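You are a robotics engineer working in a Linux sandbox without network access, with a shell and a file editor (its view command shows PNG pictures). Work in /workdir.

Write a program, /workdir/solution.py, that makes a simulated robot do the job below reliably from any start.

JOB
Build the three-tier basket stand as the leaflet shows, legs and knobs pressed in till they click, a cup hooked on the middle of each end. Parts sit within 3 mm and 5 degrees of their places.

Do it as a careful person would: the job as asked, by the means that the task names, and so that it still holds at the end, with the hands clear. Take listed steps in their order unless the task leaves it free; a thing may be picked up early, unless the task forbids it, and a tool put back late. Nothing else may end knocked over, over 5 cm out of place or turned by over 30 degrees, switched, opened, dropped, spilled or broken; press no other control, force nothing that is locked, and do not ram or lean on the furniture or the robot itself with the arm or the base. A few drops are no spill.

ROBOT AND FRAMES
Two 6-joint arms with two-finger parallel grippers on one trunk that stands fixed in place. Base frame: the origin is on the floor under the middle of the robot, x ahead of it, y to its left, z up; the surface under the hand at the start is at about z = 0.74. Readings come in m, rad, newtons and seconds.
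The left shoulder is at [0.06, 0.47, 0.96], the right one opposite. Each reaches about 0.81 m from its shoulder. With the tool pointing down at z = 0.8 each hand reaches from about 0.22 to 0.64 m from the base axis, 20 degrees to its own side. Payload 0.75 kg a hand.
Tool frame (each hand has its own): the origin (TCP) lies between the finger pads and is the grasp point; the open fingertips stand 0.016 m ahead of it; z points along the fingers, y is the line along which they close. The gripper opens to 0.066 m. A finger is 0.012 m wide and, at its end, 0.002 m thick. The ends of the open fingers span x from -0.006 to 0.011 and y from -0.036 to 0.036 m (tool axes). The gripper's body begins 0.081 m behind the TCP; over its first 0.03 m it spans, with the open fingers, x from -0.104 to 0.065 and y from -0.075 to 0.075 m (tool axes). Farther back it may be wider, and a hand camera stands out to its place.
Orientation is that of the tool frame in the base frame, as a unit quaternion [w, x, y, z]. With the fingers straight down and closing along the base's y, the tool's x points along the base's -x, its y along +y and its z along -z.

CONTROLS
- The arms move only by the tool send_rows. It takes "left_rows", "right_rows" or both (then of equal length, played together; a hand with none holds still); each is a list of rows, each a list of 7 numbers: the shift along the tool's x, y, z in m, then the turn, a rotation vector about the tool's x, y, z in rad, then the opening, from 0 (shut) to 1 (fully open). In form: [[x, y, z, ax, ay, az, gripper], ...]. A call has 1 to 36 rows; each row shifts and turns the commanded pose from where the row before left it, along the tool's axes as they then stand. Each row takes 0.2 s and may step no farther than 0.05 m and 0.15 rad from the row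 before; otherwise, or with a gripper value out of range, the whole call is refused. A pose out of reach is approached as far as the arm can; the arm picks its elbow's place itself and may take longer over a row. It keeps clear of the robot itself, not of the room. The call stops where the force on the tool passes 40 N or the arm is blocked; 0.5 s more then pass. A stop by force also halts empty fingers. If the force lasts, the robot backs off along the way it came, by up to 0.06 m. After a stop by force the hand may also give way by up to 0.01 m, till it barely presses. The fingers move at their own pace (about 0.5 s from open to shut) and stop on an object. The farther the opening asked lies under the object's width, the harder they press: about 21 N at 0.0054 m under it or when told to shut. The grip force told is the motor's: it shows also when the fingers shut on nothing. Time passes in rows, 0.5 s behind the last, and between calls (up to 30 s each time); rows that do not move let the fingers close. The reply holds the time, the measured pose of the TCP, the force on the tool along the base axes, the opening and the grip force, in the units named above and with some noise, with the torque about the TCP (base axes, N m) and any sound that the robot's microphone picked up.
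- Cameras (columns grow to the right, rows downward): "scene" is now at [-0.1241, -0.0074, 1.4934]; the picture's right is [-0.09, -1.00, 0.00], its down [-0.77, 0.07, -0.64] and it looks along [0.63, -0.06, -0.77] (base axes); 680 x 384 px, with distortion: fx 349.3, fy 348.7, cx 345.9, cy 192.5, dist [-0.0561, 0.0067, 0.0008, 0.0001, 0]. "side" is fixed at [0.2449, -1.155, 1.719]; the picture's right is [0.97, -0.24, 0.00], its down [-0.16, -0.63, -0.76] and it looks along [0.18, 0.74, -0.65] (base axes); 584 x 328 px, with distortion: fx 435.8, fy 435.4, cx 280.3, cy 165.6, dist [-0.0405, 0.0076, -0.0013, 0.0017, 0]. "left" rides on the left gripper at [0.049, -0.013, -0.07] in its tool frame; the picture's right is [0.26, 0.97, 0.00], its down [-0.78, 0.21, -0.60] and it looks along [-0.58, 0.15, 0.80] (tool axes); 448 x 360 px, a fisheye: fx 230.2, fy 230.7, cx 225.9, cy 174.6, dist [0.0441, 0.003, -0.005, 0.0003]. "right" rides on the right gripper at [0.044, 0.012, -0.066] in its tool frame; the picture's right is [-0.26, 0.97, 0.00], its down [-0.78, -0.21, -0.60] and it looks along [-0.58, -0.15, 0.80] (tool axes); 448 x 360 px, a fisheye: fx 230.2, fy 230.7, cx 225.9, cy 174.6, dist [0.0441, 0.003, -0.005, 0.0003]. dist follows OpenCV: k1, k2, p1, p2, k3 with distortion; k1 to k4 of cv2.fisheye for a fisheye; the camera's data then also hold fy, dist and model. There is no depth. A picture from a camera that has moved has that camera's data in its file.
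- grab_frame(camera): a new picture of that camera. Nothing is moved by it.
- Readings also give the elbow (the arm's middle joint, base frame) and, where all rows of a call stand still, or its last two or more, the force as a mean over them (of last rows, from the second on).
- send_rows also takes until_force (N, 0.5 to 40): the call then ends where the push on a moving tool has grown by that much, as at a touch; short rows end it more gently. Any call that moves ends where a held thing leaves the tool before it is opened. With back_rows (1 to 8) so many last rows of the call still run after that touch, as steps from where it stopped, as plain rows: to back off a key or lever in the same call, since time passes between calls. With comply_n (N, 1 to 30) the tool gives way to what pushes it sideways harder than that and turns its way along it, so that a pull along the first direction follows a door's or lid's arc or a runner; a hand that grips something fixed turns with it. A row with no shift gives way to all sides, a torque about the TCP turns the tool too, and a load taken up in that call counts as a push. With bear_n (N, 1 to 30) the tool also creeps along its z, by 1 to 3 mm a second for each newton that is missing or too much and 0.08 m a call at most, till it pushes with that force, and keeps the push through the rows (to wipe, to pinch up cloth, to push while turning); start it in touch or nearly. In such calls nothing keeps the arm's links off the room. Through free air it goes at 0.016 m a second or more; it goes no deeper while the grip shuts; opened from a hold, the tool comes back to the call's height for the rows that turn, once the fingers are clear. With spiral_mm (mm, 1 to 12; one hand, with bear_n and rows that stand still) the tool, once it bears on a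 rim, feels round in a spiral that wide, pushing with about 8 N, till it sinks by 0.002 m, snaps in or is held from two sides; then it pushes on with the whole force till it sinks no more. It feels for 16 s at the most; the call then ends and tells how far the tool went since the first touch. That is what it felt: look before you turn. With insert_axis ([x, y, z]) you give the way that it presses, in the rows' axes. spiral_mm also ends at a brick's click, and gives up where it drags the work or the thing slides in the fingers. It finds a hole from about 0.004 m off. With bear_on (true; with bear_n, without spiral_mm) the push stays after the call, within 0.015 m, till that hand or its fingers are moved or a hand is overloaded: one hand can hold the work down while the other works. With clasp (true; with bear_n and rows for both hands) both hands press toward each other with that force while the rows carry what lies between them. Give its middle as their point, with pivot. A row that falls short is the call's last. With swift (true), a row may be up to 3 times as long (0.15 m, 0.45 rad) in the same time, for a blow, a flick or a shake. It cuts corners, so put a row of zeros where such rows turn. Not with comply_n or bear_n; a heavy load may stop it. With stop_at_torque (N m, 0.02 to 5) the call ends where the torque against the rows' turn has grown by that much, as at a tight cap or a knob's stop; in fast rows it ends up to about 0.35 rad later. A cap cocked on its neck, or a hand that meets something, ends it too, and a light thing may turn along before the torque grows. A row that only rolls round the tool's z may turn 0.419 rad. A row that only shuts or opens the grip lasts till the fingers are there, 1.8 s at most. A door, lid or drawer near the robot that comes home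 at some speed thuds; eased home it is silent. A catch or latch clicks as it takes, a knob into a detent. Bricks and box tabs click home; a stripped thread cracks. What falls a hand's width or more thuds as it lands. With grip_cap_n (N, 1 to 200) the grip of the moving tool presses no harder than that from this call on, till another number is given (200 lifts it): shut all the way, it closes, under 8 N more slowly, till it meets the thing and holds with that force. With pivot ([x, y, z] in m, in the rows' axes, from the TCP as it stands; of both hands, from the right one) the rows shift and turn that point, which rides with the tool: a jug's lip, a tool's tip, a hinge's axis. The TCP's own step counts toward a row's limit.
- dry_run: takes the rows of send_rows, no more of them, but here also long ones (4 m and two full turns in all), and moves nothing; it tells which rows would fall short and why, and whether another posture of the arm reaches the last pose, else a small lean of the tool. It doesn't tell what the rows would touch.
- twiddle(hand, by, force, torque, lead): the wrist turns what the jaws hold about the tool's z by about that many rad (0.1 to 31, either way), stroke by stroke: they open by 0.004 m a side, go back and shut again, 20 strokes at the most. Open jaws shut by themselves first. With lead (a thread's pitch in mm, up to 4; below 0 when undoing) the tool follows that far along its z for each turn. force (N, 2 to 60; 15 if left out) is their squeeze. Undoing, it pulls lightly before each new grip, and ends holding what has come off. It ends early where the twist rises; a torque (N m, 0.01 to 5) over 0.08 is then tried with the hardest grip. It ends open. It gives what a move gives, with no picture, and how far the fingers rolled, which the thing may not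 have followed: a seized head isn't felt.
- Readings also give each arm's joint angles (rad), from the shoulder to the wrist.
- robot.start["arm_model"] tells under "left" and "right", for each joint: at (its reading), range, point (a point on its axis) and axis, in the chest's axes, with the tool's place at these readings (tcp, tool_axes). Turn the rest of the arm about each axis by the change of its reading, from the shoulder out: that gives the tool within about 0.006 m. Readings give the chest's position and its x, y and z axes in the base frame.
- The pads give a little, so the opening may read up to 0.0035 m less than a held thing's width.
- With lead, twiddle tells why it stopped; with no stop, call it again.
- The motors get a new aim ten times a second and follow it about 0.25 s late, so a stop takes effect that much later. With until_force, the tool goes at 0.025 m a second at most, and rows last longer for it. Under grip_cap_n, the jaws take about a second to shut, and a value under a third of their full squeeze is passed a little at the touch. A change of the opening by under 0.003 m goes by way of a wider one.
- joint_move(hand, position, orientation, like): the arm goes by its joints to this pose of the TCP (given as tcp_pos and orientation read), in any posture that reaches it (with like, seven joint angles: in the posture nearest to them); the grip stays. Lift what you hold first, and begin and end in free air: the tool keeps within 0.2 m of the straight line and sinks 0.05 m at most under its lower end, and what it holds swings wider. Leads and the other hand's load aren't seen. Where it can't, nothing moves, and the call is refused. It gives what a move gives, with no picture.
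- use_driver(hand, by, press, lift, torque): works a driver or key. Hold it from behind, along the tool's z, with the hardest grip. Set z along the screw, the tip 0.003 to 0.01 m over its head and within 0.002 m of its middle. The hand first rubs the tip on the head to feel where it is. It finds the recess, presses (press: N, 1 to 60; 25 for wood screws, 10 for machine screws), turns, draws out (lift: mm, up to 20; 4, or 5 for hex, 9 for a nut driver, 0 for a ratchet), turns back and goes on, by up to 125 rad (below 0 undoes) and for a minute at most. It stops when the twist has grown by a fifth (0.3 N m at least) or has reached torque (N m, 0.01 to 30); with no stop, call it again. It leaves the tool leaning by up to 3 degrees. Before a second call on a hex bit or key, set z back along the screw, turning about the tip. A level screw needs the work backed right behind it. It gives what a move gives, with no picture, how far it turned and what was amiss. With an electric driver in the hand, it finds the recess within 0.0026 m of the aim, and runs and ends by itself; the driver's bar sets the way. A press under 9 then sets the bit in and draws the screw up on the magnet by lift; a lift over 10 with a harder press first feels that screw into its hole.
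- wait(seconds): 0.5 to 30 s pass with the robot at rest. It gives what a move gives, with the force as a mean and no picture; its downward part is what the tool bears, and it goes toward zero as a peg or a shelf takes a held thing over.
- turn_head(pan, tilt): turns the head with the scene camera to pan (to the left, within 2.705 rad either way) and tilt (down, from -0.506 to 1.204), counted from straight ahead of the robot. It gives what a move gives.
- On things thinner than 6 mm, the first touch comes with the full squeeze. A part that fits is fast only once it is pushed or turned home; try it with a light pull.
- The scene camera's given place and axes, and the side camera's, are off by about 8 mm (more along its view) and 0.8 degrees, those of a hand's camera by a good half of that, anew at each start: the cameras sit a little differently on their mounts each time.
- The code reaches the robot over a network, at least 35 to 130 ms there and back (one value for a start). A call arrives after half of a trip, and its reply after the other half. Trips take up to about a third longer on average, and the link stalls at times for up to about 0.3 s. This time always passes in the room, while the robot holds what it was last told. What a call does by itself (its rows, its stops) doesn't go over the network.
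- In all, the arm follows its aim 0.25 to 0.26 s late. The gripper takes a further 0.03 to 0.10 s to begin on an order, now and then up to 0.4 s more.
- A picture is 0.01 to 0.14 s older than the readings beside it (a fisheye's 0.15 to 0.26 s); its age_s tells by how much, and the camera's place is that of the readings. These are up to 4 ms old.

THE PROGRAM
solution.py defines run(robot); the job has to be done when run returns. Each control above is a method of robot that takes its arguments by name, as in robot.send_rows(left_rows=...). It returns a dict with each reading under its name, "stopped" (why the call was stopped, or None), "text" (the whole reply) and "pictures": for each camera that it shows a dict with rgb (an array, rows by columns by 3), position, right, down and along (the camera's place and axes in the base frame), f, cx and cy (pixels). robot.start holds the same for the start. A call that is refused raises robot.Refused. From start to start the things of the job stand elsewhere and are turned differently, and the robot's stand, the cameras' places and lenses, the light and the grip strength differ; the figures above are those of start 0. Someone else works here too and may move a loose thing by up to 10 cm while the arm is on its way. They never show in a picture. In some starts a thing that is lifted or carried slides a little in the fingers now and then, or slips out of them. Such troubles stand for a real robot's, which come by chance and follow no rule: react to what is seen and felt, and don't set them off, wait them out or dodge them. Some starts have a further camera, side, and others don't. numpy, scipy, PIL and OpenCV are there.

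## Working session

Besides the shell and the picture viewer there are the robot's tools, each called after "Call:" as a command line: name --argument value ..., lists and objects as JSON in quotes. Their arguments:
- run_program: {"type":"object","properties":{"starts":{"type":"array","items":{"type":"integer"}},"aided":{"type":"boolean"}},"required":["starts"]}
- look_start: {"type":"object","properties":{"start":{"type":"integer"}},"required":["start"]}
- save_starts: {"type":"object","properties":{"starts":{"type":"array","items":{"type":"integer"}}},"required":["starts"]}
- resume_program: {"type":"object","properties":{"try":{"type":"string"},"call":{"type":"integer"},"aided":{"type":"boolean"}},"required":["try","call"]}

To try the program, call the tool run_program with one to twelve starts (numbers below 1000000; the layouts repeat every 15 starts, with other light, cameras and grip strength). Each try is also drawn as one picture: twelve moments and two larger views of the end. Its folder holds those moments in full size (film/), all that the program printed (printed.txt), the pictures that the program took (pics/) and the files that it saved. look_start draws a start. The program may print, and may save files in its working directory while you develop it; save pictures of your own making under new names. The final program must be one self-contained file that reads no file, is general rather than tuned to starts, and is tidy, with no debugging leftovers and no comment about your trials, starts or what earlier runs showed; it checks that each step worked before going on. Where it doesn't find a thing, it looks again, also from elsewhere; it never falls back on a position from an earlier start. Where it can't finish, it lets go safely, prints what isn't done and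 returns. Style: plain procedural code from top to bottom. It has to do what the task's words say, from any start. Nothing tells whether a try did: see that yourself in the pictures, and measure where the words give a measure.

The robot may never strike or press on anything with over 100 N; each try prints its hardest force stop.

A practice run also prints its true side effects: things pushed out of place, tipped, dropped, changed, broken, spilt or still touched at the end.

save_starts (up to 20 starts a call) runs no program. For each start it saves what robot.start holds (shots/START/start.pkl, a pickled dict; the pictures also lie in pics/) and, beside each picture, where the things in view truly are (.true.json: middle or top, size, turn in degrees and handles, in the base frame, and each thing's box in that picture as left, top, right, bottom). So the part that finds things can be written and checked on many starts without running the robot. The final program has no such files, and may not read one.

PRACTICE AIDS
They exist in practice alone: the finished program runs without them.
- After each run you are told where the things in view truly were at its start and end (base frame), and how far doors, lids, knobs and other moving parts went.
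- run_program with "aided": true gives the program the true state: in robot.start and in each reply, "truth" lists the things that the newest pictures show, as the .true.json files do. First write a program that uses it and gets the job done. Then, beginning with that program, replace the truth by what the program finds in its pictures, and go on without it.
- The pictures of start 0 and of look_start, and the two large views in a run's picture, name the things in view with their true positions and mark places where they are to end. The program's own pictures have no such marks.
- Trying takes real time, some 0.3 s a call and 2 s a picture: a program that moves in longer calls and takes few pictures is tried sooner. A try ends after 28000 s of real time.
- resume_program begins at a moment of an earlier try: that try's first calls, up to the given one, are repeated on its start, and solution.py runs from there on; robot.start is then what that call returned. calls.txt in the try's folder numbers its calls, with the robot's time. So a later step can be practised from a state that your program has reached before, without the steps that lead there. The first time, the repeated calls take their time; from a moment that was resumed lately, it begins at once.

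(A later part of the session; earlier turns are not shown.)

```bash
cd /workdir; cat src/e_plan.py
```

```text
# ---------------------------------------------------------------- the parts and the room

LEG_LENGTH, PEG_LENGTH, TIER = 0.086, 0.012, 0.095
CUP_HALF, CUP_HEIGHT, HOOK_REACH = np.array([0.0175, 0.025]), 0.045, 0.0255
BOUNDS = {"leg": ([-0.01, -0.01, 0], [0.01, 0.01, LEG_LENGTH]), "knob": ([-0.01, -0.01, 0], [0.01, 0.01, 0.03]),
          "cup": ([-CUP_HALF[0], -CUP_HALF[1], 0], [HOOK_REACH, CUP_HALF[1], CUP_HEIGHT]),
          "basket": ([*-HALF, 0], [*HALF, RIM]), "holder": ([-0.012, -0.012, 0], [0.012, 0.012, 0.013])}

parts = []
baskets = {}
scenery = []

MAP_STEP = 0.003
MAP = np.stack(np.meshgrid(np.arange(0.16, 0.86, MAP_STEP), np.arange(-0.74, 0.74, MAP_STEP), indexing="ij"), -1)
bench = SimpleNamespace(top=TABLE_HEIGHT + MAT_THICKNESS, table=None, mat=np.ones(MAP.shape[:2], bool))


def map_cell(P):
    cell = np.clip(np.round((P[..., :2] - MAP[0, 0]) / MAP_STEP).astype(int), 0, np.subtract(MAP.shape[:2], 1))
    return cell[..., 0], cell[..., 1]


def ground(P):
    """The height of the mat or the table under places."""
    return bench.top - MAT_THICKNESS * ~bench.mat[map_cell(P)]


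def floor_under(P):
    """The height of what lies open from above at places: the table, the mat or a basket's floor."""
    height = ground(P)
    for M in (b.pose for b in baskets.values() if b.pose is not None):
        inside = (np.abs((P[..., :2] - M[:2, 3]) @ M[:2, :2]) < WALL).all(-1)
        height = np.where(inside, np.maximum(height, M[2, 3] + GRID_HEIGHT), height)
    return height


def lattice(low, high, step):
    axes = [np.linspace(a, b, 1 + int(np.ceil((b - a) / step))) for a, b in zip(low, high)]
    return np.stack(np.meshgrid(*axes), -1).reshape(-1, 3)


def balls(centres, radius):
    return np.c_[centres, np.full(len(centres), radius)]


def open_box(half, height, step):
    P = lattice([*-half, 0.002], [*half, height - 0.002], step)
    return balls(P[(P[:, 2] < 0.003) | np.any(np.abs(P[:, :2]) > half - 1e-4, axis=1)], 0.002)


BALLS = {"leg": balls(lattice([0, 0, 0.008], [0, 0, 0.078], 0.008), 0.009),
         "knob": balls(lattice([0, 0, 0.008], [0, 0, 0.021], 0.008), 0.01),
         "cup": np.vstack([open_box(CUP_HALF - 0.002, CUP_HEIGHT, 0.01),
                           balls(lattice([0.023, -0.01, 0.03], [0.023, 0.01, 0.042], 0.007), 0.003)]),
         "basket": np.vstack([open_box(WALL, RIM, 0.011), balls(TUBES - 0.007 * EZ, 0.008)]),
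         "holder": balls(lattice([-0.005, -0.005, 0.008], [0.005, 0.005, 0.008], 0.01), 0.0055)}


DECK_FRONT, DECK_TOP = 0.185, 0.84
ROBOT_BODY = np.vstack([balls(lattice([DECK_FRONT - 0.03, -0.55, DECK_TOP - 0.03], [DECK_FRONT - 0.03, 0.55, DECK_TOP - 0.03], 0.02), 0.03),
                        balls([[0.06, -0.47, 0.89], [0.06, 0.47, 0.89]], 0.13)])


def new_part(kind, pose, colour=None):
    part = SimpleNamespace(kind=kind, pose=pose, colour=colour, name=(colour + " " if colour else "") + kind, fitted=False)
    parts.append(part)
    return part


def placed(shape, pose):
    return np.c_[app(pose, shape[:, :3]), shape[:, 3]]


def known(*without):
    """The parts that are in no hand and whose places are known."""
    left_out = list(without) + [arm.held for arm in arms.values()]
    return [p for p in parts if p.pose is not None and not any(p is x for x in left_out)]


def obstacles(*without):
    """Balls that cover what stands in the room."""
    return np.vstack([ROBOT_BODY] + scenery + [placed(BALLS[p.kind], p.pose) for p in known(*without)])


def box(low, high):
    """The six planes of a box; a point's height over the highest is its distance."""
    return np.c_[np.vstack([np.eye(3), -np.eye(3)]), np.r_[np.negative(high), low]]


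def box_corners(low, high):
    return np.array(list(itertools.product(*zip(low, high))), float)


def finger(opening, s):
    planes = np.array([[1, 0, 0.2, -0.0122], [-1, 0, 0.35, -0.0067], [0, s, 0.42, -0.0082 - opening / 2],
                       [0, -s, 0, opening / 2], [0, 0, 1, -0.015], [0, 0, -1, -0.081]])
    return planes / np.linalg.norm(planes[:, :3], axis=1, keepdims=True)


HAND_BOXES = [([-0.104, -0.075, -0.125], [0.065, 0.075, -0.081]), ([0.03, -0.025, -0.081], [0.06, 0.025, -0.06]),
              ([-0.045, -0.045, -0.24], [0.045, 0.045, -0.125])]
HAND_PLANES = [box(*b) for b in HAND_BOXES]
HAND_CORNERS = np.vstack([box_corners(*b) for b in HAND_BOXES])
BODY_MARGIN = 0.004
CUP_BOXES = [([*-CUP_HALF, 0], [*CUP_HALF, CUP_HEIGHT]), ([0, -0.014, 0.03], [HOOK_REACH, 0.014, CUP_HEIGHT])]


def clearance(M, opening, room, load=None):
    """How far the hand at a true pose stays from the room; load is a held part and its pose in the tool."""
    P = app(inv(M), room[:, :3])
    near = np.abs(P + [0, 0, 0.06]).max(1) - room[:, 3] < (0.21 if load is None or load[0].kind != "basket" else 0.33)
    P, radius = np.c_[P[near], np.ones(near.sum())], room[near, 3]
    shapes = [finger(opening, 1), finger(opening, -1)] + [p + [0, 0, 0, -BODY_MARGIN] for p in HAND_PLANES]
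    corners = [HAND_CORNERS, box_corners([-0.002, -opening / 2, 0.015], [0.01, opening / 2, 0.015])]
    if load is not None:
        shapes += [box(*bounds) @ inv(load[1]) for bounds in (CUP_BOXES if load[0].kind == "cup" else [BOUNDS[load[0].kind]])]
        corners.append(app(load[1], box_corners(*BOUNDS[load[0].kind])))
    corners = app(M, np.vstack(corners))
    heights = corners[:, 2] - np.where(corners[:, 0] < DECK_FRONT, DECK_TOP, ground(corners))
    return ((np.array(shapes) @ P.T).max(1) - radius).min(initial=heights.min())


def arm_balls(arm, M):
    """Balls that cover an arm whose tool has the true pose M."""
    points = chain(arm, ik(arm, M))[1]
    return np.vstack([balls(np.linspace(points[2], points[3], 7), 0.05), balls(np.linspace(points[3], M[:3, 3], 6), 0.05),
                      balls(app(M, HAND_CORNERS[:8] * [0.7, 0.7, 1]), 0.04)])


def surroundings(arm):
    """Balls that cover the room and the other arm with its load."""
    partner, M = other(arm), true_pose(other(arm))
    load = [] if partner.held is None else [placed(BALLS[partner.held.kind], M @ partner.in_hand)]
    return np.vstack([obstacles(), arm_balls(partner, M)] + load)


def load_of(arm):
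    return None if arm.held is None else (arm.held, arm.in_hand)


# ---------------------------------------------------------------- planning

PAD, FINGERTIP, NAIL = np.array([0.003, 0, 0]), np.array([0.004, 0, 0.0095]), np.array([0.004, 0, 0.011])


def hold(point, azimuth, tilt, width, opening, cost, at=PAD):
    """A grasp: the tool's pose in the part's frame, the width held, and the opening with which to come and go."""
    R = pointing(azimuth, tilt)
    return SimpleNamespace(pose=frame(R, point - R @ at), at=at, width=width, opening=opening, cost=cost, rough=False)


def rough_hold(azimuth, tilt):
    """A grasp askew of a lying knob, good only for carrying it into the open."""
    askew = abs(np.sin(azimuth))
    grasp = hold(np.array([0.0197 - 0.0047 * askew ** 3, 0, 0.001]), azimuth, tilt, 0.02 + 0.01 * askew, 0.032 + 0.012 * askew,
                 1 + 0.5 * abs(np.sin(2 * azimuth)), NAIL)
    grasp.pose, grasp.rough = frame(rot_y(-np.pi / 2)) @ grasp.pose, True
    return grasp


ACROSS, ALONG = (-np.pi / 2, np.pi / 2), (0, np.pi)
GRASPS = {
    "leg": [hold(0.052 * EZ, 0, t, 0.016, 0.034, abs(t - 0.5)) for t in np.arange(0.2, 1.11, 0.1)]
    + [hold(0.052 * EZ, 0, t, 0.016, 0.03, 1.5, NAIL) for t in np.arange(0.8, 1.61, 0.1)],
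    "knob": [hold(0.0197 * EZ, 0, t, 0.02, 0.038, 0.5 * abs(t - 0.4), FINGERTIP) for t in np.arange(0, 1.61, 0.1)]
    + [hold(0.0197 * EZ, 0, t, 0.02, 0.034, 1.2, FINGERTIP) for t in (-1.5, -1.3, -1.1, -0.9, -0.7)]
    + [rough_hold(a, t) for a in np.arange(16) * np.pi / 8 for t in (0, 0.35, 0.65, 0.8, 0.95)],
    "basket": [hold([x, s * WALL[1], 0.027], a, t, 0.0027, 0.026, 6 * abs(x) + 0.3 * t)
               for x in (-0.05, -0.025, 0, 0.025, 0.05) for s in (-1, 1) for a in ALONG for t in (0, 0.2, 0.4, 0.6)]
    + [hold([s * WALL[0], y, 0.027], a, t, 0.0027, 0.026, 0.3 + 6 * abs(y) + 0.3 * t)
       for y in (-0.02, 0, 0.02) for s in (-1, 1) for a in ACROSS for t in (0, 0.2, 0.4, 0.6)],
    "cup": [hold([-0.004 * t * np.cos(a), 0, 0.033], a, t, 0.05, 0.066, 0.3 * t) for a in ALONG for t in (0, 0.2, 0.4, 0.6, 0.8, 0.95, 1.1)]
    + [hold([0.004, -0.006 * t * np.sin(a), 0.036], a, t, 0.043, 0.06, 0.3 + 0.3 * abs(t) + (t < 0), FINGERTIP)
       for a in ACROSS for t in (-0.7, -0.6, -0.5, 0, 0.2, 0.4, 0.5, 0.6, 0.7, 0.8, 0.95, 1.1)]
    + [hold([0, 0, 0.025], a, t, width, 0.066, 2, FINGERTIP) for azimuths, width in ((ALONG, 0.05), (ACROSS, 0.036))
       for a in azimuths for t in (1.0, 1.3, 1.45, 1.6, 2.0, 2.4)],
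}
SPINS = {"leg": 36, "knob": 36, "basket": 2, "cup": 1}


def strain(arm, M):
    """How awkward a true pose is for an arm; infinite if it is out of reach."""
    q = ik(arm, M)
    room = np.minimum(q - LOWEST, HIGHEST - q)
    if room.min() < 0:
        return np.inf
    return 0.25 * q[3] ** 2 + 0.03 * q[5] ** 2 + np.exp(-room / 0.12).sum()


def backed(M, distance):
    return moved(M, -distance * M[:3, 2])


def best_stance(arm, part, grasp, pose, room):
    """The cost and the part's pose, of all that look alike, at which a grasp is easiest."""
    count, best = SPINS[part.kind], (np.inf, None)
    if grasp.rough and lean(pose) < 0.5:
        return best
    alike = pose @ np.array([frame(rot_z(2 * np.pi * k / count)) for k in range(count)])
    tools = alike @ grasp.pose
    upright = np.flatnonzero((tools[:, 2, 2] < 0.1) & (abs(tools[:, 2, 1]) < 0.5))
    for cost, k in sorted((strain(arm, tools[k]) + 3 * abs(tools[k, 2, 1]), k) for k in upright):
        if cost >= best[0]:
            break
        M = tools[k]
        ways = [M, backed(M, 0.025), backed(M, 0.05), moved(M, 0.025 * EZ)]
        if clearance(M, grasp.opening, room) > 0.001:
            free = min(clearance(W, grasp.opening, room) for W in ways)
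            cost = max(strain(arm, W) for W in ways) + 3 * abs(M[2, 1]) + 3 * np.exp(-free / 0.003)
            if free > 0.001 and cost < best[0]:
                best = cost, alike[k]
    return best


def holds(part):
    """Each hand with each grasp of a part."""
    return [SimpleNamespace(arm=arm, grasp=grasp, cost=grasp.cost, stance=None) for arm in arms.values() for grasp in GRASPS[part.kind]]


def present_hold(arm):
    grasp = SimpleNamespace(pose=inv(arm.in_hand), opening=arm.grasp.opening, rough=arm.grasp.rough)
    return SimpleNamespace(arm=arm, grasp=grasp, cost=0, stance=None)


def serving(choices, part, pose, room):
    """Those of some holds that serve at a pose of the part too, the easiest first. Each keeps its first stance."""
    found = []
    for c in choices:
        cost, stance = best_stance(c.arm, part, c.grasp, pose, room)
        if stance is not None:
            found.append(SimpleNamespace(arm=c.arm, grasp=c.grasp, cost=c.cost + cost, stance=stance if c.stance is None else c.stance))
    return sorted(found, key=lambda c: c.cost)


def free_way(arm, path, room, ends, margin):
    """Whether a way keeps the margin from the room; less will do near ends that have less."""
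    for a, b in zip(path, path[1:]):
        for q in np.linspace(a, b, 2 + int(np.abs(b - a).max() / 0.035))[1:]:
            M = true_pose(arm, q)
            wanted = min(least + 0.25 * np.linalg.norm(M[:3, 3] - place) for place, least in ends)
            if clearance(M, arm.opening, room, load_of(arm)) < min(wanted, margin):
                return False
    return True


def plan_way(arm, goal):
    """Joint angles that lead through free air to the goal's, or None."""
    room, ends, detours = surroundings(arm), [], []
    for q in (arm.q, goal):
        M = true_pose(arm, q)
        ends.append((M[:3, 3], clearance(M, arm.opening, room, load_of(arm)) - 0.004))
        inward = unit((arm.shoulder - M[:3, 3]) * [1, 1, 0])
        stops = [moved(M, up * EZ + back * inward) for up in (0, 0.04, 0.09, 0.15, 0.23, 0.3) for back in (0, 0.05, 0.12, 0.2)]
        stops += [backed(M, 0.06), moved(backed(M, 0.06), 0.1 * EZ), frame(pointing(heading(-inward), 0.7), M[:3, 3] + 0.2 * EZ)]
        detours.append([q] + [readings(arm, stop) for stop in stops[1:] if reachable(arm, stop)])
    for margin in (0.022, 0.012, 0.005) if ends[1][1] > -0.004 else ():
        outs = [q for q in detours[0] if free_way(arm, [arm.q, q], room, ends, margin)]
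        ins = [q for q in detours[1] if free_way(arm, [q, goal], room, ends, margin)]
        paths = [[arm.q, a, b, goal] for a in outs for b in ins]
        for path in sorted(paths, key=lambda p: np.linalg.norm(np.diff(p, axis=0) * [1, 1, 1, 0.3, 0.5, 0.2], axis=1).sum()):
            if free_way(arm, path[1:3], room, ends, margin):
                return [b for a, b in zip(path, path[1:]) if np.any(a != b)]
    return None


def reach(arm, M):
    """Moves the tool round whatever is in the way to a true pose. False if there is no way."""
    goal = readings(arm, M)
    path = plan_way(arm, goal) if reachable(arm, M) else None
    if path is not None:
        follow(arm, path or [goal])
    return path is not None


def travel(arm, M):
    if not reach(arm, M):
        raise Setback("the %s hand finds no free way" % arm.name)


def park(arm):
    rest = frame(pointing(arm.side * 0.3, 0), [0.33, -arm.side * 0.45, 1.05])
    if apart(true_pose(arm), rest) > 0.03:
        travel(arm, rest)


def seat(basket, corner):
    """The pose of a leg or knob in a basket's tube."""
    return basket.pose @ frame(p=TUBES[corner] - PEG_LENGTH * EZ)


def empty_corners(basket):
    return [c for c in range(4) if all(apart(p.pose, seat(basket, c)) > 0.005 for p in parts if p.fitted)]


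def hanger(basket, end):
    """The pose of a cup that hangs on the middle of a basket's end."""
    return basket.pose @ frame(rot_z(np.pi * (end > 0)), [end * (HALF[0] + CUP_HALF[0] + 0.0005), 0, RIM - 0.0428])
```

```bash
cd /workdir; cat src/g_look.py
```

```text
# ---------------------------------------------------------------- looking

def view_pose(arm, point, azimuth, tilt, distance, roll=0.0):
    """The tool's pose at which its camera sees a point just clear of the fingers."""
    R = pointing(azimuth, tilt, roll)
    return frame(R, point - R @ (arm.mount[:3, 3] + distance * np.array([-0.24, 0, 0.97])))


def views(arm, point, distances=(0.19, 0.24, 0.3, 0.36), square_to=np.zeros(3), flattest=0.95):
    """Free poses from which to look at a point, best of all square to a direction; the easiest first."""
    room, found = surroundings(arm), []
    for turn, tilt, distance in itertools.product((0, -0.5, 0.5, -1, 1), np.arange(0.15, flattest + 0.01, 0.2), distances):
        M = view_pose(arm, point, heading(point - arm.shoulder) + turn, tilt, distance)
        slant = abs(unit(point - (M @ arm.mount)[:3, 3]) @ square_to)
        cost = strain(arm, M) + 6 * distance + 0.5 * tilt + 0.2 * abs(turn) + 3 * slant
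        if cost < np.inf and clearance(M, arm.opening, room, load_of(arm)) > 0.025:
            found.append((cost, M))
    return [M for _, M in sorted(found, key=lambda f: f[0])]


LEAFLET_LEAN, MAT_HALF = 0.47, np.array([0.15, 0.38])


def map_at(height):
    return np.dstack([MAP, height + np.zeros(MAP.shape[:2])])


def disc(width):
    size = int(width / MAP_STEP) | 1
    return cv2.getStructuringElement(cv2.MORPH_ELLIPSE, (size, size))


def spot_basket(picture, colour, height):
    """The rough pose of a basket on the table, from its colour; or None."""
    rgb = picture["rgb"].reshape(-1, 3) + 1.0
    picture = balanced(picture, np.median(rgb / rgb.sum(1, keepdims=True), 0))
    P = app(inv(eye(picture)), map_at(height + RIM / 2))
    share = paint(picture, colour) / (picture["rgb"].max(2) + np.float32(10))
    mask = (pixels(share, project(picture, P)) > 0.28) & in_picture(picture, P, 0)
    mask = cv2.morphologyEx(cv2.morphologyEx(mask.astype(np.uint8), cv2.MORPH_CLOSE, disc(0.014)), cv2.MORPH_OPEN, disc(0.03))
    count, labels, stats, _ = cv2.connectedComponentsWithStats(mask)
    for k in 1 + np.argsort(-stats[1:, cv2.CC_STAT_AREA]):
        centre, size, angle = cv2.minAreaRect(MAP[labels == k].astype(np.float32))
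        if 0.17 < max(size) < 0.27 and 0.11 < min(size) < 0.21:
            return frame(rot_z(np.radians(angle + 90 * (size[1] > size[0]))), [*centre, height])
    return None


def overhead(pictures, height, things):
    """Each picture laid on the map at a height, and where it sees the map."""
    P = map_at(height).reshape(-1, 3)
    for picture in pictures:
        seen = np.linalg.norm(P - eye(picture)[:3, 3], axis=1) < 0.45
        seen[seen] = in_sight(picture, P[seen], things)
        rgb = pixels(picture["rgb"], project(picture, app(inv(eye(picture)), P)))
        yield rgb.reshape(MAP.shape[:2] + (3,)).astype(np.float32), seen.reshape(MAP.shape[:2])


def mat_colour(pictures):
    """The colour in which pictures show the grey mat round the pink basket."""
    pink = baskets["pink"].pose
    outside = (np.abs(app(inv(pink), map_at(0))[..., :2]) - HALF).max(2)
    layers = overhead(pictures, pink[2, 3], baskets.values())
    return np.median(np.vstack([rgb[seen & (abs(outside - 0.03) < 0.015)] for rgb, seen in layers] + [np.full((1, 3), 100)]), 0)


def warmth(rgb):
    return (rgb[..., 0] - rgb[..., 2]) / (rgb.max(2) + 10)


def filled(points):
    """The part of the map within the convex hull of some points."""
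    planes = ConvexHull(points).equations
    return (MAP @ planes[:, :2].T + planes[:, 2]).max(2) < 0


def opened(mask, width):
    return cv2.morphologyEx(mask.astype(np.uint8), cv2.MORPH_OPEN, disc(width))


def chart_mat(evidence):
    """Lays the mat where it covers the most grey and the least wood."""
    found, size = [], tuple((2 * MAT_HALF[::-1] / MAP_STEP).astype(int) | 1)
    for angle in np.arange(-0.2, 0.2, 0.005):
        P = MAP.mean((0, 1)) + (MAP - MAP.mean((0, 1))) @ rot_z(angle)[:2, :2].T
        merit = cv2.boxFilter(evidence[map_cell(P)], -1, size, borderType=cv2.BORDER_CONSTANT)
        found.append((merit.max(), angle, P.reshape(-1, 2)[merit.argmax()]))
    _, angle, centre = max(found, key=lambda f: f[0])
    bench.mat = (np.abs((MAP - centre) @ rot_z(angle)[:2, :2]) < MAT_HALF).all(2)


def chart_leaflet(sheet):
    """Notes the leaflet, which leans back from the front edge of the places that it hides."""
    def merit(line):
        depth = sheet @ rot_z(line[0])[:2, 0] - line[1]
        return (abs(depth - 0.005) < 0.005).sum() - (abs(depth + 0.005) < 0.005).sum()

    lines = [(a, d) for a in np.arange(-0.5, 0.5, 0.02) for d in np.percentile(sheet @ rot_z(a)[:2, 0], 1) + np.arange(-3, 8) * 0.003]
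    angle, distance = max(lines, key=merit)
    foot = frame(rot_z(angle)) @ frame(p=[distance, 0, bench.top - MAT_THICKNESS])
    depth, along = ((sheet - foot[:2, 3]) @ foot[:2, :2]).T
    left, right = np.percentile(along[abs(depth - 0.012) < 0.012], [0.5, 99.5])
    P = lattice([0.012, left, 0], [0.17, right, 0.265], 0.012)
    under = P[:, 0] - 0.012 - P[:, 2] * np.tan(LEAFLET_LEAN)
    P = P[(under > -0.006) & ((under < 0.008) | (np.minimum(P[:, 1] - left, right - P[:, 1]) < 0.001))]
    scenery.append(balls(app(foot, P), 0.012))
    bench.table &= ~filled(app(foot, box_corners([0.006, left, 0], [0.5, right, 0]))[:, :2])


def chart_table(pictures):
    """Finds the table, the mat on it, and the leaflet behind the mat."""
    pink = baskets["pink"].pose
    bench.top = pink[2, 3]
    layers = [np.ma.array(warmth(rgb), mask=~seen) for rgb, seen in overhead(pictures, bench.top - 0.004, baskets.values())]
    tone = np.ma.median(np.ma.stack(layers), 0)
    wood = (tone > 0.26).filled(False)
    bench.table = filled(MAP[opened(wood, 0.04) > 0])
    plain = (abs(tone) < 0.2).filled(False) & bench.table
    chart_mat(plain.astype(np.float32) - wood)
    labels = cv2.connectedComponents(opened(plain & ~bench.mat & (MAP[..., 0] > pink[0, 3] + 0.1), 0.018))[1]
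    sheet = MAP[labels == 1 + np.bincount(labels.ravel(), minlength=2)[1:].argmax()]
    if len(sheet) > 300:
        chart_leaflet(sheet)


def whiteness(rgb):
    usual = cv2.medianBlur(np.maximum(rgb.min(2), 0.68 * rgb.max(2)).astype(np.uint8), 21)
    return (rgb.min(2) / (usual + 8.0) - 1.05) / 0.35


def blueness(rgb):
    return ((rgb[..., 2] - rgb[..., :2].max(2)) / (rgb.max(2) + 10) - 0.12) / 0.1


def brownness(rgb):
    return cv2.morphologyEx(warmth(rgb), cv2.MORPH_TOPHAT, disc(0.04)) / 0.3


def likely_spots(pictures, look, height, size, things):
    """Places at which most pictures show that look so high above the floor, the likeliest first."""
    total, count = np.zeros(MAP.shape[:2]), 0.7
    for rgb, seen in overhead(pictures, np.maximum(floor_under(MAP), bench.top) + height, things):
        total, count = total + np.clip(look(rgb), 0, 1) * seen, count + seen
    share = (total / count).astype(np.float32) ** 2
    votes = cv2.GaussianBlur(share, (0, 0), size / 4 / MAP_STEP) - cv2.GaussianBlur(share, (0, 0), size / MAP_STEP)
    peaks = (votes == cv2.dilate(votes, disc(size + 0.01))) & (votes > 0.015) & bench.table
    return MAP[peaks][np.argsort(-votes[peaks])]


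def nearest_views(pictures, point, things, count=6):
    def distance(picture):
        return np.linalg.norm(eye(picture)[:3, 3] - point)

    around = point + box_corners([-0.008] * 3, [0.008] * 3)
    return [p for p in sorted(pictures, key=distance) if distance(p) < 0.48 and in_sight(p, around, things).sum() > 4][:count]


def middle(kind, pose):
    return app(pose, np.mean(BOUNDS[kind], 0))


def resting(kind, R, xy, height):
    """The pose of a part that is turned by R and rests on a level surface, its middle over xy."""
    lowest = (SHAPES[kind].samples[:, 0] @ R[2]).min()
    return frame(R, [*(xy - (R @ np.mean(BOUNDS[kind], 0))[:2]), height - lowest])


HALF_TURNS = {"cup": frame(rot_z(np.pi)), "leg": frame(rot_y(np.pi), LEG_LENGTH * EZ), "knob": frame(rot_y(np.pi), 0.04 * EZ)}


def best_shift(pictures, kind, pose, things, steps):
    """The agreement and the pose of a part at the best of some steps from a pose."""
    poses = [pose] + [moved(pose, step) for step in steps]
    merits = agreement(pictures, kind, poses, things)
    return merits.max(), poses[merits.argmax()]


def level_steps(reach, step):
    return lattice([-reach, -reach, 0], [reach, reach, 0], step)


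def seek(pictures, kind, pose, things):
    """The agreement and the pose of a part that stands upright about there."""
    pose = best_shift(pictures, kind, pose, things, level_steps(0.007, 0.0015))[1]
    pose = refine(pictures, kind, pose, things, [0.003] * 3 + [1e-5] * 3)
    return agreement(pictures, kind, [pose], things)[0], pose


def seek_turned(pictures, kind, poses, things):
    """The agreement and the pose of a part, from the rough poses that it may have."""
    reaches = (9, 6, 4) if kind == "cup" else (4, 3)
    tried = [refine(pictures[:3], kind, pose, things, [0.012, 0.012, 0.005, 0.1, 0.1, 0.3], reaches=reaches) for pose in poses]
    best = sorted(tried, key=lambda pose: -agreement(pictures[:3], kind, [pose], things)[0])[:2]
    best += [pose @ HALF_TURNS[kind] for pose in best]
    best = [refine(pictures, kind, pose, things, [0.006] * 3 + [0.1] * 3, reaches=(5, 3, 3, 2)) for pose in best]
    return max(((agreement(pictures, kind, [pose], things)[0], pose) for pose in best), key=lambda found: found[0])


def find_basket(colour, height):
    """Looks round with the head for a basket that stands at that height."""
    for arm in arms.values():
        park(arm)
    for pan in (0, 0.45, -0.45):
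        note(robot.turn_head(pan=pan, tilt=0.88))
        note(robot.wait(seconds=0.5))
        pose = spot_basket(grab("scene"), colour, height)
        if pose is not None:
            return pose
    raise GiveUp("the %s basket isn't to be seen" % colour)


def tour(arm, centre):
    """Poses from which a hand's camera sees its half of the table."""
    poses = []
    for x, y, tilt in ((-0.14, 0.44, -0.2), (0.08, 0.44, 0.25), (0.08, 0.22, 0.3), (-0.14, 0.22, -0.1), (-0.15, 0.02, 0.1)):
        point = centre + [x, -arm.side * y, 0]
        choices = [view_pose(arm, point, heading(point - arm.shoulder), tilt + more, 0.3) for more in (0, 0.15, 0.3, 0.45)]
        poses += [M for M in choices if strain(arm, M) < 0.6][:1]
    return poses


def varied_views(arm, point, count, chance):
    """Poses that see a point from all kinds of sides."""
    poses = []
    for _ in range(3000):
        M = view_pose(arm, point, heading(point - arm.shoulder) + chance.uniform(-0.9, 0.9), chance.uniform(-0.2, 0.8),
                      chance.uniform(0.19, 0.3), chance.uniform(-1, 1) * (1.3 if len(poses) % 2 else 0.3))
        lowest = min(M[2, 3] - 0.015, app(M, HAND_CORNERS)[:, 2].min())
        if strain(arm, M) < 1.2 and lowest > TABLE_HEIGHT + 0.14 and app(M, HAND_CORNERS)[:, 0].max() < baskets["pink"].pose[0, 3] + 0.12:
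            poses.append(M)
        if len(poses) == count:
            break
    return poses


def trusted(sighting):
    """Whether enough of a basket was matched to rule out a slip along its grid."""
    if sighting is None or sighting.count[0] < 30:
        return False
    return sighting.count[1] > 0 or sighting.count[2] >= 4 or (baskets[sighting.colour].fitted and sighting.surprise < 0.005)


def measure_arms():
    """Both hands look over the table; their pictures give the arms' errors and the baskets' places."""
    pictures, chance = [], np.random.default_rng(0)
    centre = baskets["pink"].pose[:3, 3]
    for arm in arms.values():
        own = min((baskets["yellow"], baskets["green"]), key=lambda b: np.linalg.norm(b.pose[:3, 3] - arm.shoulder))
        taken = []
        for M in varied_views(arm, own.pose[:3, 3], 2, chance) + tour(arm, centre) + varied_views(arm, centre, 7, chance):
            if reach(arm, M):
                taken.append(snap(arm))
        park(arm)
        if not taken or not find_mount(arm, taken):
            raise GiveUp("the %s camera doesn't show its fingers" % arm.name)
        arm.grey = mat_colour(taken)
        pictures += [balanced(picture, arm.grey) for picture in taken]
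    for _ in range(2):
        sightings = [see_basket(p, b.colour, b.pose) for p in pictures for b in baskets.values()
                     if np.linalg.norm(eye(p)[:3, 3] - b.pose[:3, 3]) < 0.42]
        sightings = [s for s in sightings if trusted(s)]
        if any(sum(s.picture["hand"] == name for s in sightings) < 4 for name in arms):
            raise GiveUp("the hands' cameras don't see the baskets")
        calibrate(sightings)
    return pictures


# ---------------------------------------------------------------- finding the parts

FALLEN = {"leg": [rot_y(1.605), rot_y(1.15), rot_y(2.0)], "knob": [rot_y(np.pi / 2), rot_y(np.pi)],
          "cup": [rot_y(-np.pi / 2), rot(EX * np.pi / 2), rot(-EX * np.pi / 2), rot_y(1.31), rot_y(3.21)]}
SURE = 0.42


def floors_near(xy, reach):
    return np.unique(floor_under(xy + level_steps(reach, reach)[:, :2]))


def top_basket():
    return max((b for b in baskets.values() if b.fitted), key=lambda b: b.pose[2, 3])


def open_seats():
    return [seat(top_basket(), c) for c in empty_corners(top_basket())]


def possible(kind, pose):
    """Whether a part at that pose would rest on something, and not lie in another."""
    if any(apart(pose, place) < 0.006 for place in open_seats()):
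        return all(apart(pose, p.pose) > 0.01 for p in known())
    above = app(pose, SHAPES[kind].samples[:, 0])[:, 2].min() - floors_near(middle(kind, pose)[:2], 0.02)
    own, room = placed(BALLS[kind], pose), obstacles(*[p for p in parts if p.kind == "holder"])
    depth = own[:, None, 3] + room[:, 3] - np.linalg.norm(own[:, None, :3] - room[:, :3], axis=2)
    sunk, overlap = (0.012, 0.003) if kind == "cup" else (0.006, 0.007)
    return np.any((above > -sunk) & (above < 0.012)) and depth.max() < overlap


def standing_at(pictures, kind, xy):
    """Agreements and poses of a part that may stand about there."""
    things, height = known(), floor_under(xy)
    pictures = nearest_views(pictures, middle(kind, resting(kind, np.eye(3), xy, height)), things)
    if kind == "cup":
        return [seek_turned(pictures, kind, [resting(kind, rot_z(a), xy, height) for a in np.arange(10) * np.pi / 5], things)]
    return [seek(pictures, kind, resting(kind, np.eye(3), xy, h), things) for h in floors_near(xy, 0.02)]


def paleness(pictures, kind, pose):
    """How much whiter a part's place looks than what lies round it."""
    inner = app(pose, BALLS[kind][:, :3])
    outer = (inner[:, None] + 0.025 * np.array([EX, -EX, EY, -EY])).reshape(-1, 3)

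    def white(picture, P, share):
        return np.percentile(pixels(picture["rgb"], project(picture, app(inv(eye(picture)), P))).min(1), share) + 5.0

    return np.median([white(p, inner, 30) / white(p, outer, 65) for p in pictures])


def fallen_at(pictures, kind, xy):
    """Agreements and poses of a part that may have fallen over about there."""
    things, height = known(), floor_under(xy)
    pictures = nearest_views(pictures, np.r_[xy, height + 0.015], things)
    if len(pictures) < 2:
        return []
    count, along = {"leg": (48, 0.032), "knob": (12, 0.008), "cup": (8, 0)}[kind]
    poses = [resting(kind, rot_z(a) @ R, xy, height) for R in FALLEN[kind] for a in np.arange(count) * 2 * np.pi / count]
    if kind != "cup":
        steps = lattice([-along, -0.008, 0], [along, 0.008, 0], 0.002)
        found = [best_shift(pictures[:3], kind, pose, things, steps @ rot_z(heading(pose[:3, 2])).T) for pose in poses]
        poses = [pose for _, pose in sorted(found, key=lambda f: -f[0]) if paleness(pictures[:3], kind, pose) > 1.1][:4]
    return [seek_turned(pictures, kind, poses, things)] if poses else []


LOOKS = {"leg": (whiteness, 0.083, 0.012, 24), "cup": (blueness, 0.02, 0.045, 4), "knob": (whiteness, 0.024, 0.018, 14)}


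def find_parts(pictures, fallen):
    """Seeks the parts whose places aren't known, if so told also as fallen over. True if none is missing."""
    for kind, (look, height, size, count) in LOOKS.items():
        missing = [p for p in parts if p.kind == kind and p.pose is None]
        if missing:
            screens = [p for p in known() if p.kind in ("basket", "cup")]
            found = [f for xy in likely_spots(pictures, look, height, size, screens)[:count] for f in standing_at(pictures, kind, xy)]
            if fallen:
                others = [p for p in known() if p.kind != "holder"]
                spots = likely_spots(pictures, look, min(height, 0.012), max(size, 0.018), others)
                found += [f for xy in spots[:count // 3 + 1] for f in fallen_at(pictures, kind, xy)]
                found += [seek(nearest_views(pictures, middle(kind, place), others), kind, place, others) for place in open_seats() if kind != "cup"]
            log("found", kind, found)
            for score, pose in sorted(found, key=lambda f: 0.05 * (lean(f[1]) > 0.5) - f[0]):
                if missing and score > SURE and possible(kind, pose):
                    missing.pop().pose = pose
    return all(p.pose is not None for p in parts)


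def find_holders(pictures):
    for xy in likely_spots(pictures, brownness, 0.01, 0.024, baskets.values())[:20]:
        legs = [p.pose for p in known() if p.kind == "leg" and np.linalg.norm(p.pose[:2, 3] - xy) < 0.012]
        score, pose = (1, legs[0]) if legs else max(standing_at(pictures, "holder", xy), key=lambda f: f[0])
        if score > SURE and all(apart(p.pose, pose) > 0.02 for p in parts if p.kind == "holder"):
            new_part("holder", frame(p=[*pose[:2, 3], bench.top]))


def look_at(arm, point, count, **choice):
    """Pictures of a point from up to so many different places."""
    poses = []
    for M in views(arm, point, **choice):
        if len(poses) < count and all(apart(M, earlier) > 0.07 for earlier in poses) and reach(arm, M):
            poses.append(M)
            yield snap(arm)


def inspect(part):
    """Takes a closer look at a part that was found again, to tell whether and how it lies there. Gives the pictures."""
    centre = middle(part.kind, part.pose)
    arm = min(arms.values(), key=lambda a: np.linalg.norm(a.shoulder - centre))
    park(other(arm))
    pictures = list(look_at(arm, centre, 4, distances=(0.15, 0.18, 0.22)))
    if len(nearest_views(pictures, centre, known(part))) > 1:
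        pose, part.pose = part.pose, None
        found = standing_at(pictures, part.kind, centre[:2]) + fallen_at(pictures, part.kind, centre[:2])
        found.append(seek_turned(nearest_views(pictures, centre, known()), part.kind, [pose], known()))
        log("found", part.kind, found)
        found = [(score - 0.03 * (lean(M) > 0.5), M) for score, M in found if score > SURE and possible(part.kind, M)]
        part.pose = max(found, key=lambda f: f[0], default=(0, None))[1]
    return pictures


def search(near, pictures=()):
    """Looks for the missing parts, first about a place and then all over the table."""
    pictures, centre = list(pictures), baskets["pink"].pose[:2, 3]
    arm = min(arms.values(), key=lambda a: np.linalg.norm(a.shoulder[:2] - near))
    rounds = [[(arm, near, 4)]]
    rounds += [[(a, centre + [x, -a.side * y], 1) for x in (-0.17, 0.0, 0.15) for y in (0.5, 0.33, 0.16)]
               + [(a, centre, 2), (a, centre - [0.15, 0], 2)] for a in (arm, other(arm))]
    for looks in rounds:
        for arm, xy, count in looks:
            park(other(arm))
            if arm.held is None:
                set_grip(arm, FULL_OPENING)
            pictures += look_at(arm, np.r_[xy, floor_under(xy)], count, distances=(0.24, 0.3, 0.36))
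        missing = [p for p in parts if p.pose is None]
        find_parts(pictures, True)
        for part in missing:
            if part.pose is not None:
                pictures += inspect(part)
        if all(p.pose is not None for p in missing):
            return
    raise GiveUp("a %s isn't to be found" % next(p.name for p in parts if p.pose is None))


def survey():
    for colour in ("pink", "yellow", "green"):
        baskets[colour] = new_part("basket", find_basket(colour, bench.top), colour)
    pictures = measure_arms()
    baskets["pink"].fitted = True
    chart_table(pictures)
    for kind in ["leg"] * 8 + ["knob"] * 4 + ["cup"] * 2:
        new_part(kind, None)
    complete = find_parts(pictures, False)
    find_holders(pictures)
    if not complete:
        search(baskets["pink"].pose[:2, 3] - [0.15, 0], pictures)


def levelled(sighting):
    """The pose of a sighted basket; the level one that fits best, unless it plainly leans."""
    seen = eye(sighting.picture) @ sighting.pose
    if lean(seen) > 0.03:
        return seen
    noise = 2 * sighting.cov + np.diag([0.0003] * 3 + [0.003] * 3) ** 2
    scale = np.linalg.cholesky(np.linalg.inv(noise)).T
    x = fit(lambda x: scale @ gap(inv(seen) @ level(seen) @ shift(x)), np.zeros(6), [0.01] * 3 + [1e-6] * 2 + [0.1], rounds=2, soft=100)[0]
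    return level(seen) @ shift(x)


def sight(arm, basket, guess, point=None):
    """A sighting of a basket by a hand's camera, or None."""
    for picture in look_at(arm, middle("basket", guess) if point is None else point, 3):
        sighting = see_basket(picture, basket.colour, guess)
        if trusted(sighting):
            return sighting
    return None


def shift_to(basket, pose):
    """Notes where a basket stands; the whole stand goes along with a basket of it."""
    if pose[:3, 0] @ basket.pose[:3, 0] < 0:
        pose = pose @ frame(rot_z(np.pi))
    change = (level(pose) if basket.fitted else pose) @ inv(basket.pose)
    for part in [p for p in parts if p.fitted] if basket.fitted else [basket]:
        part.pose = change @ part.pose


def locate_basket(arm, basket, point=None):
    """Measures where a basket stands, if need be after a look with the head."""
    sighting = sight(arm, basket, basket.pose, point)
    heights = [basket.pose[2, 3]] if basket.fitted else [bench.top, top_basket().pose[2, 3] + TIER + 0.007, bench.top + 0.04]
    for height in heights:
        if sighting is None:
            shift_to(basket, find_basket(basket.colour, height))
            sighting = sight(arm, basket, basket.pose)
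    if sighting is None:
        raise Setback("the %s can't be made out" % basket.name)
    shift_to(basket, levelled(sighting))
```

```bash
cd /workdir; cat devhooks.py; cat drop.py; cat exp15.py; grep -l "pop" runs/*/printed.txt runs/*/dev.txt runs/*/calls.txt 2>/dev/null
```

```text
# ---- dev hooks
import pickle, time, sys, os
np.set_printoptions(linewidth=200, suppress=True, precision=1)
DEV = SimpleNamespace(calls=0, pics=[], truth=None, t=0)
class Tap:
    def __init__(s, r): s.r = r; s.start = r.start; s.Refused = r.Refused
    def __getattr__(s, n):
        f = getattr(s.r, n)
        def g(**k):
            DEV.calls += 1; r = f(**k)
            if r.get('truth'): DEV.truth = r['truth']
            if 't' in r: DEV.t = r['t']
            DEV.reply = r
            if r.get('heard') or r.get('stopped'): print('[%d] %s HEARD %s STOPPED %s'%(DEV.calls,n,r.get('heard'),r.get('stopped')))
            return r
        return g
_snap = snap
def snap(arm):
    p = _snap(arm); p['call'] = DEV.calls; p['truth'] = DEV.truth; DEV.pics.append(dict(p)); return p
STATE = ['arms', 'baskets', 'parts', 'scenery', 'bench']
def checkpoint(name):
    g = globals(); pickle.dump({k: g[k] for k in STATE if k in g}, open(f'ck_{name}.pkl', 'wb')); print('CHECKPOINT', name, 'call', DEV.calls, 't', DEV.t, 'cpu %.0f'%time.process_time())
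def restore(r, path):
    global robot
    robot = r; g = globals()
    for k, v in pickle.load(open(path, 'rb')).items():
        if isinstance(v, dict): g[k].clear(); g[k].update(v)
        elif isinstance(v, list): g[k][:] = v
        else: g[k].__dict__.update(v.__dict__)
    for a in arms.values(): a.__dict__.setdefault('grey',np.ones(3))
def dump():
    for p in DEV.pics: p.pop('tensor',None); p.pop('grain',None)
    pickle.dump(DEV.pics, open('pics.pkl', 'wb')); pickle.dump(DEV.log, open('log.pkl', 'wb')); pickle.dump(DEV.moves, open('moves.pkl', 'wb'))
def truth(name, near=None):
    c = [t for t in DEV.truth if name in t['name']]
    return c if near is None else min(c, key=lambda t: np.linalg.norm(np.subtract(t['centre'][:len(near)], near)))
def mm(v): return np.round(np.asarray(v) * 1000, 1)
def resume(r,path):
    r=Tap(r); DEV.truth=r.start.get('truth'); restore(r,'/workdir/runs/'+path); note(r.start); return r
def rectify(pic,origin,e1,e2,w,h,step=0.0002):
    x,y=np.meshgrid(np.arange(-w,w+1e-9,step),np.arange(h,-h-1e-9,-step))
    P=np.asarray(origin)+x[...,None]*e1+y[...,None]*e2
    im=np.ascontiguousarray(pixels(pic['rgb'],project(pic,app(inv(eye(pic)),P))))
    for k in range(-int(h*100),int(h*100)+1):
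        v=int(round((h-k*0.01)/step)); cv2.line(im,(0,v),(8,v),(255,255,0),1); cv2.putText(im,'%.0f'%(np.dot(origin,e2)*1000+k*10),(9,v+4),0,0.35,(255,255,0),1)
    for k in range(-int(w*100),int(w*100)+1):
        u=int(round((w+k*0.01)/step)); cv2.line(im,(u,0),(u,8),(255,255,0),1)
    return im
def side_view(pic,c,w,h,step=0.0002):
    d=unit((np.asarray(c)-eye(pic)[:3,3])*[1,1,0]); return rectify(pic,c,np.cross(d,EZ),EZ,w,h,step)
def save_row(name,ims):
    H=max(i.shape[0] for i in ims); cv2.imwrite(name,np.hstack([np.pad(i,((0,H-i.shape[0]),(0,3),(0,0))) for i in ims])[...,::-1])
def tpose(t,off=(0,0.002,0)):
    return frame(rot_z(np.radians(t['yaw'])),np.array([*t['centre'][:2],t['foot_top_z'][0]])+off)
def hear():
    h=list(heard); heard.clear(); return h
def tell(t): return '%s %s yaw %.0f tilt %d z %s'%(t['name'][:6],t['centre'],t['yaw'],t['tilt'],t['foot_top_z'])
def draw(p,kind,pose,things=(),size=80,zoom=4,also=None):
    M=inv(eye(p))@pose; c=project(p,app(M,np.mean(BOUNDS[kind],0)))
    im=cv2.resize(cv2.getRectSubPix(p['rgb'],(size,size),tuple(map(float,c))),None,fx=zoom,fy=zoom,interpolation=cv2.INTER_CUBIC)
    for X,col in ((also,(0,255,255)),(pose,(255,0,0))):
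        if X is None: continue
        P,D,con=outline(p,kind,X,things)
        for uv in (project(p,app(inv(eye(p))@X,P))-c+size/2)*zoom-0.5: cv2.circle(im,tuple(np.round(uv*16).astype(int)),14,col,-1,cv2.LINE_AA,4)
    return im
DEV.log=[]; DEV.moves=[]; DEV.sounds=[]
def log(what,*a):
    import copy
    if what in('relocate','load'):
        part,pics,pose,score=a[:4]; old=a[4] if len(a)>4 else part.pose; arm=arms[pics[0]['hand']]; A=true_pose(arm)[:3,:3] if what=='load' else np.eye(3)
        d=np.r_[A.T@(pose-old)[:3,3],A.T@gap(pose@inv(old))[3:]]; txt='%s %.2f %s'%(part.kind,score,mm(d))
        if what=='load' and DEV.truth and truth(part.kind): t=truth(part.kind,middle(part.kind,pose)); txt+=' true %s tilt %d/%d'%(mm(np.subtract(t['centre'],middle(part.kind,pose))),t['tilt'],np.degrees(lean(pose)))
        DEV.log.append(dict(what=what,kind=part.kind,pic={k:v for k,v in pics[0].items() if k not in('tensor','grain')},pose=pose,old=old,score=score,call=DEV.calls))
    elif what=='grip': txt='%.1f %s'%(a[0].opening*1000,mm((inv(a[1])@true_pose(a[0]))[:3,3]))
    elif what=='move':
        arm,path,speed,free=a; DEV.moves.append(dict(call=DEV.calls,hand=arm.name,path=np.array(path),q=arm.q,c=arm.command,speed=speed,free=free,droop=arm.droop,drag=arm.drag,force=arm.force,opening=arm.opening)); return
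    elif what=='found': txt=a[0]+' '+' '.join('%.2f%s%s/%d'%(s,'' if possible(a[0],M) else 'x',mm(M[:3,3]).round(),np.degrees(lean(M))) for s,M in sorted(a[1],key=lambda f:-f[0])[:(10 if len([p for p in parts if p.pose is None])>2 else 4)])
    elif what in('lineup','advance','stir'):
        arm,d=a; out=unit((true_pose(arm)[:3,3]-arm.shoulder)*[1,1,0]); A=np.array([out,np.cross(EZ,out),EZ]); txt='%s F%s'%(mm(A@d),(A@arm.force).round())
    elif what=='close': txt='None' if a[1] is None else '%s %s'%(mm(gap(inv(a[0].pose)@levelled(a[1]))),a[1].count)
    elif what=='hung':
        pics,b,H,pose,score=a; txt='%d %.2f %s'%(len(pics),score,mm(gap(inv(H)@pose)))
        if DEV.truth and truth('green') and truth('cup'): txt+=' true %s'%mm(gap(inv(tpose(truth('cup',H[:3,3]),(0,0,0)))@tpose(truth('green')[0],(0,0,0))))[:3]
    elif what=='relay': txt='%s by %s cost %.2f tilt %.1f to %s lean %.1f'%(a[0].name,a[1].arm.name,a[1].cost,np.pi-lean(a[1].grasp.pose),mm(a[2][:3,3]),lean(a[2]))
    elif what=='plan':
        part,p=a; txt='%s at %s '%(part.name,mm(part.pose[:3,3]))+('NONE' if p is None else '%s cost %.2f tilt %.1f'%(p.arm.name,p.cost,np.pi-lean(p.grasp.pose)))
    elif what in('enter','press'):
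        arm,place=a; txt='%s F%s %s'%(mm(app(true_pose(arm),arm.in_hand[:3,3])-place[:3,3]),arm.force,heard)
    elif what=='done':
        arm,part=a; txt=part.name; checkpoint('%s%d'%(part.kind,sum(p.fitted and p.kind==part.kind for p in parts)))
    elif what=='held': txt='None' if a[1] is None else '%s %s'%(mm(gap(inv(a[0])@eye(a[1].picture)@a[1].pose)),a[1].count)
    elif what=='ease': txt='%s %s %.2f'%(a[0].kind,mm(a[0].pose[:3,3]),a[1])
    else: txt=' '.join(map(str,a))
    print('[%d] %s %s'%(DEV.calls,what,txt))
def loadpic(path):
    import json
    d=json.load(open(path[:-4]+'.json')); p=dict(d); p['rgb']=cv2.imread(path)[...,::-1].copy(); h=path[:-4].split('_')[-1]; p['file']=path
    if h in arms: p.update(hand=h,q=ik(arms[h],camera_frame(p)@inv(arms[h].stated_mount)))
    return p
_print=print
DEV.lines=[]
def print(*a,**k):
    t=' '.join(map(str,a)); DEV.lines.append(t); __name__=='lib' or open('dev.txt','a').write(t+'\n')
    if __name__!='lib' and t.startswith(('Again','Stopped','Done: find','Done: mak')): checkpoint('c%d'%DEV.calls); t='%d %s'%(DEV.calls,t)
    if not t.startswith(('[','CHECK','Done')) and not ' Done' in t or __name__=='lib': _print(t[:200])
_run=run
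def go_on(r,first):
    g=globals(); g['begin']=lambda r:None; del STEPS[:first]; _run(r)
def run(r):
    try: test(r)
    except (GiveUp,Setback) as e: print('FAILED',repr(e),'call',DEV.calls)
    finally: dump(); print('end call',DEV.calls,'t',DEV.t,'cpu %.0f'%time.process_time(),'MB',__import__('resource').getrusage(0).ru_maxrss//1024)
class Dropper(Tap):
    def __init__(s,r,rate): Tap.__init__(s,r); s.rng=np.random.default_rng(int(abs(r.start['left_tcp_pos'][0])*1e4)); s.plan={}; s.rate=rate
    def send_rows(s,**k):
        (key,rows),=k.items(); arm=arms[key[:-5]]; f=Tap.__getattr__(s,'send_rows')
        if arm.held is not None and rows[0][6]==0 and any(rows[0][:6]) and 'snap' not in heard and other(arm).held is None:
            n=s.plan.setdefault(id(arm.held),int(s.rng.integers(2,40)) if s.rng.random()<s.rate[arm.held.kind] else 10**6)
            s.plan[id(arm.held)]=n-len(rows)
            if n<len(rows):
                s.plan[id(arm.held)]=10**6; wide=min(1,(arm.opening+.014)/.066)
                r=f(**{key:rows[:n]+[[0]*6+[wide]]*3+[[0]*6+[0]]*3}); note(r)
                print('DROP',arm.held.name,'at',mm(middle(arm.held.kind,true_pose(arm)@arm.in_hand)).round(),'call',DEV.calls,'opening %.1f'%(1000*arm.opening))
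                return dict(r,stopped='test drop')
        return f(**k)
def test(r):
    r=Dropper(r,dict(leg=.25,knob=.25,cup=.5,basket=.25)); DEV.truth=r.start.get('truth'); _run(r)
def test(r):
    import glob
    t=[t for t in r.start['truth'] if 'yellow' in t['name'] or 'green' in t['name']]
    s,c={565:(16,565),529:(22,529),564:(21,564),577:(15,577)}[min((565,529,564,577),key=lambda c:abs(float([l for l in open('/workdir/runs/032_start%d/calls.txt'%{565:16,529:22,564:21,577:15}[c]) if l.split()[0]==str(c)][0].split()[1])-r.start['t']))]
    r=resume(r,'032_start%d/ck_c%d.pkl'%(s,c))
    g=baskets['green']; cup=[p for p in parts if p.kind=='cup' and not p.fitted and p.pose[2,3]>.9][0]
    end=min((-1,1),key=lambda e:apart(hanger(g,e),cup.pose)); place=hanger(g,end)
    for k in range(3):
        off=(inv(place)@cup.pose)[1,3]; want=(0,0.003,0)[k]
        hold=serving([h for h in holds(cup) if abs(h.grasp.pose[1,1])>.9],cup,cup.pose,obstacles(cup))[0]; arm=hold.arm
        park(other(arm)); set_grip(arm,hold.grasp.opening)
        grip(cup,hold,cup.pose,(want-off)*place[:3,1]); let_go(arm,cup.pose)
        cup.pose=see_hung(arm,cup,g,end)
        print(arm.name,'tilt %.1f'%(np.pi-lean(hold.grasp.pose)),'from %.1f want %.1f got'%(off*1000,want*1000),None if cup.pose is None else mm((inv(place)@cup.pose)[:3,3]),tell(truth('green')[0]),tell(truth('cup',place[:3,3])))
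runs/040_start42/dev.txt
```

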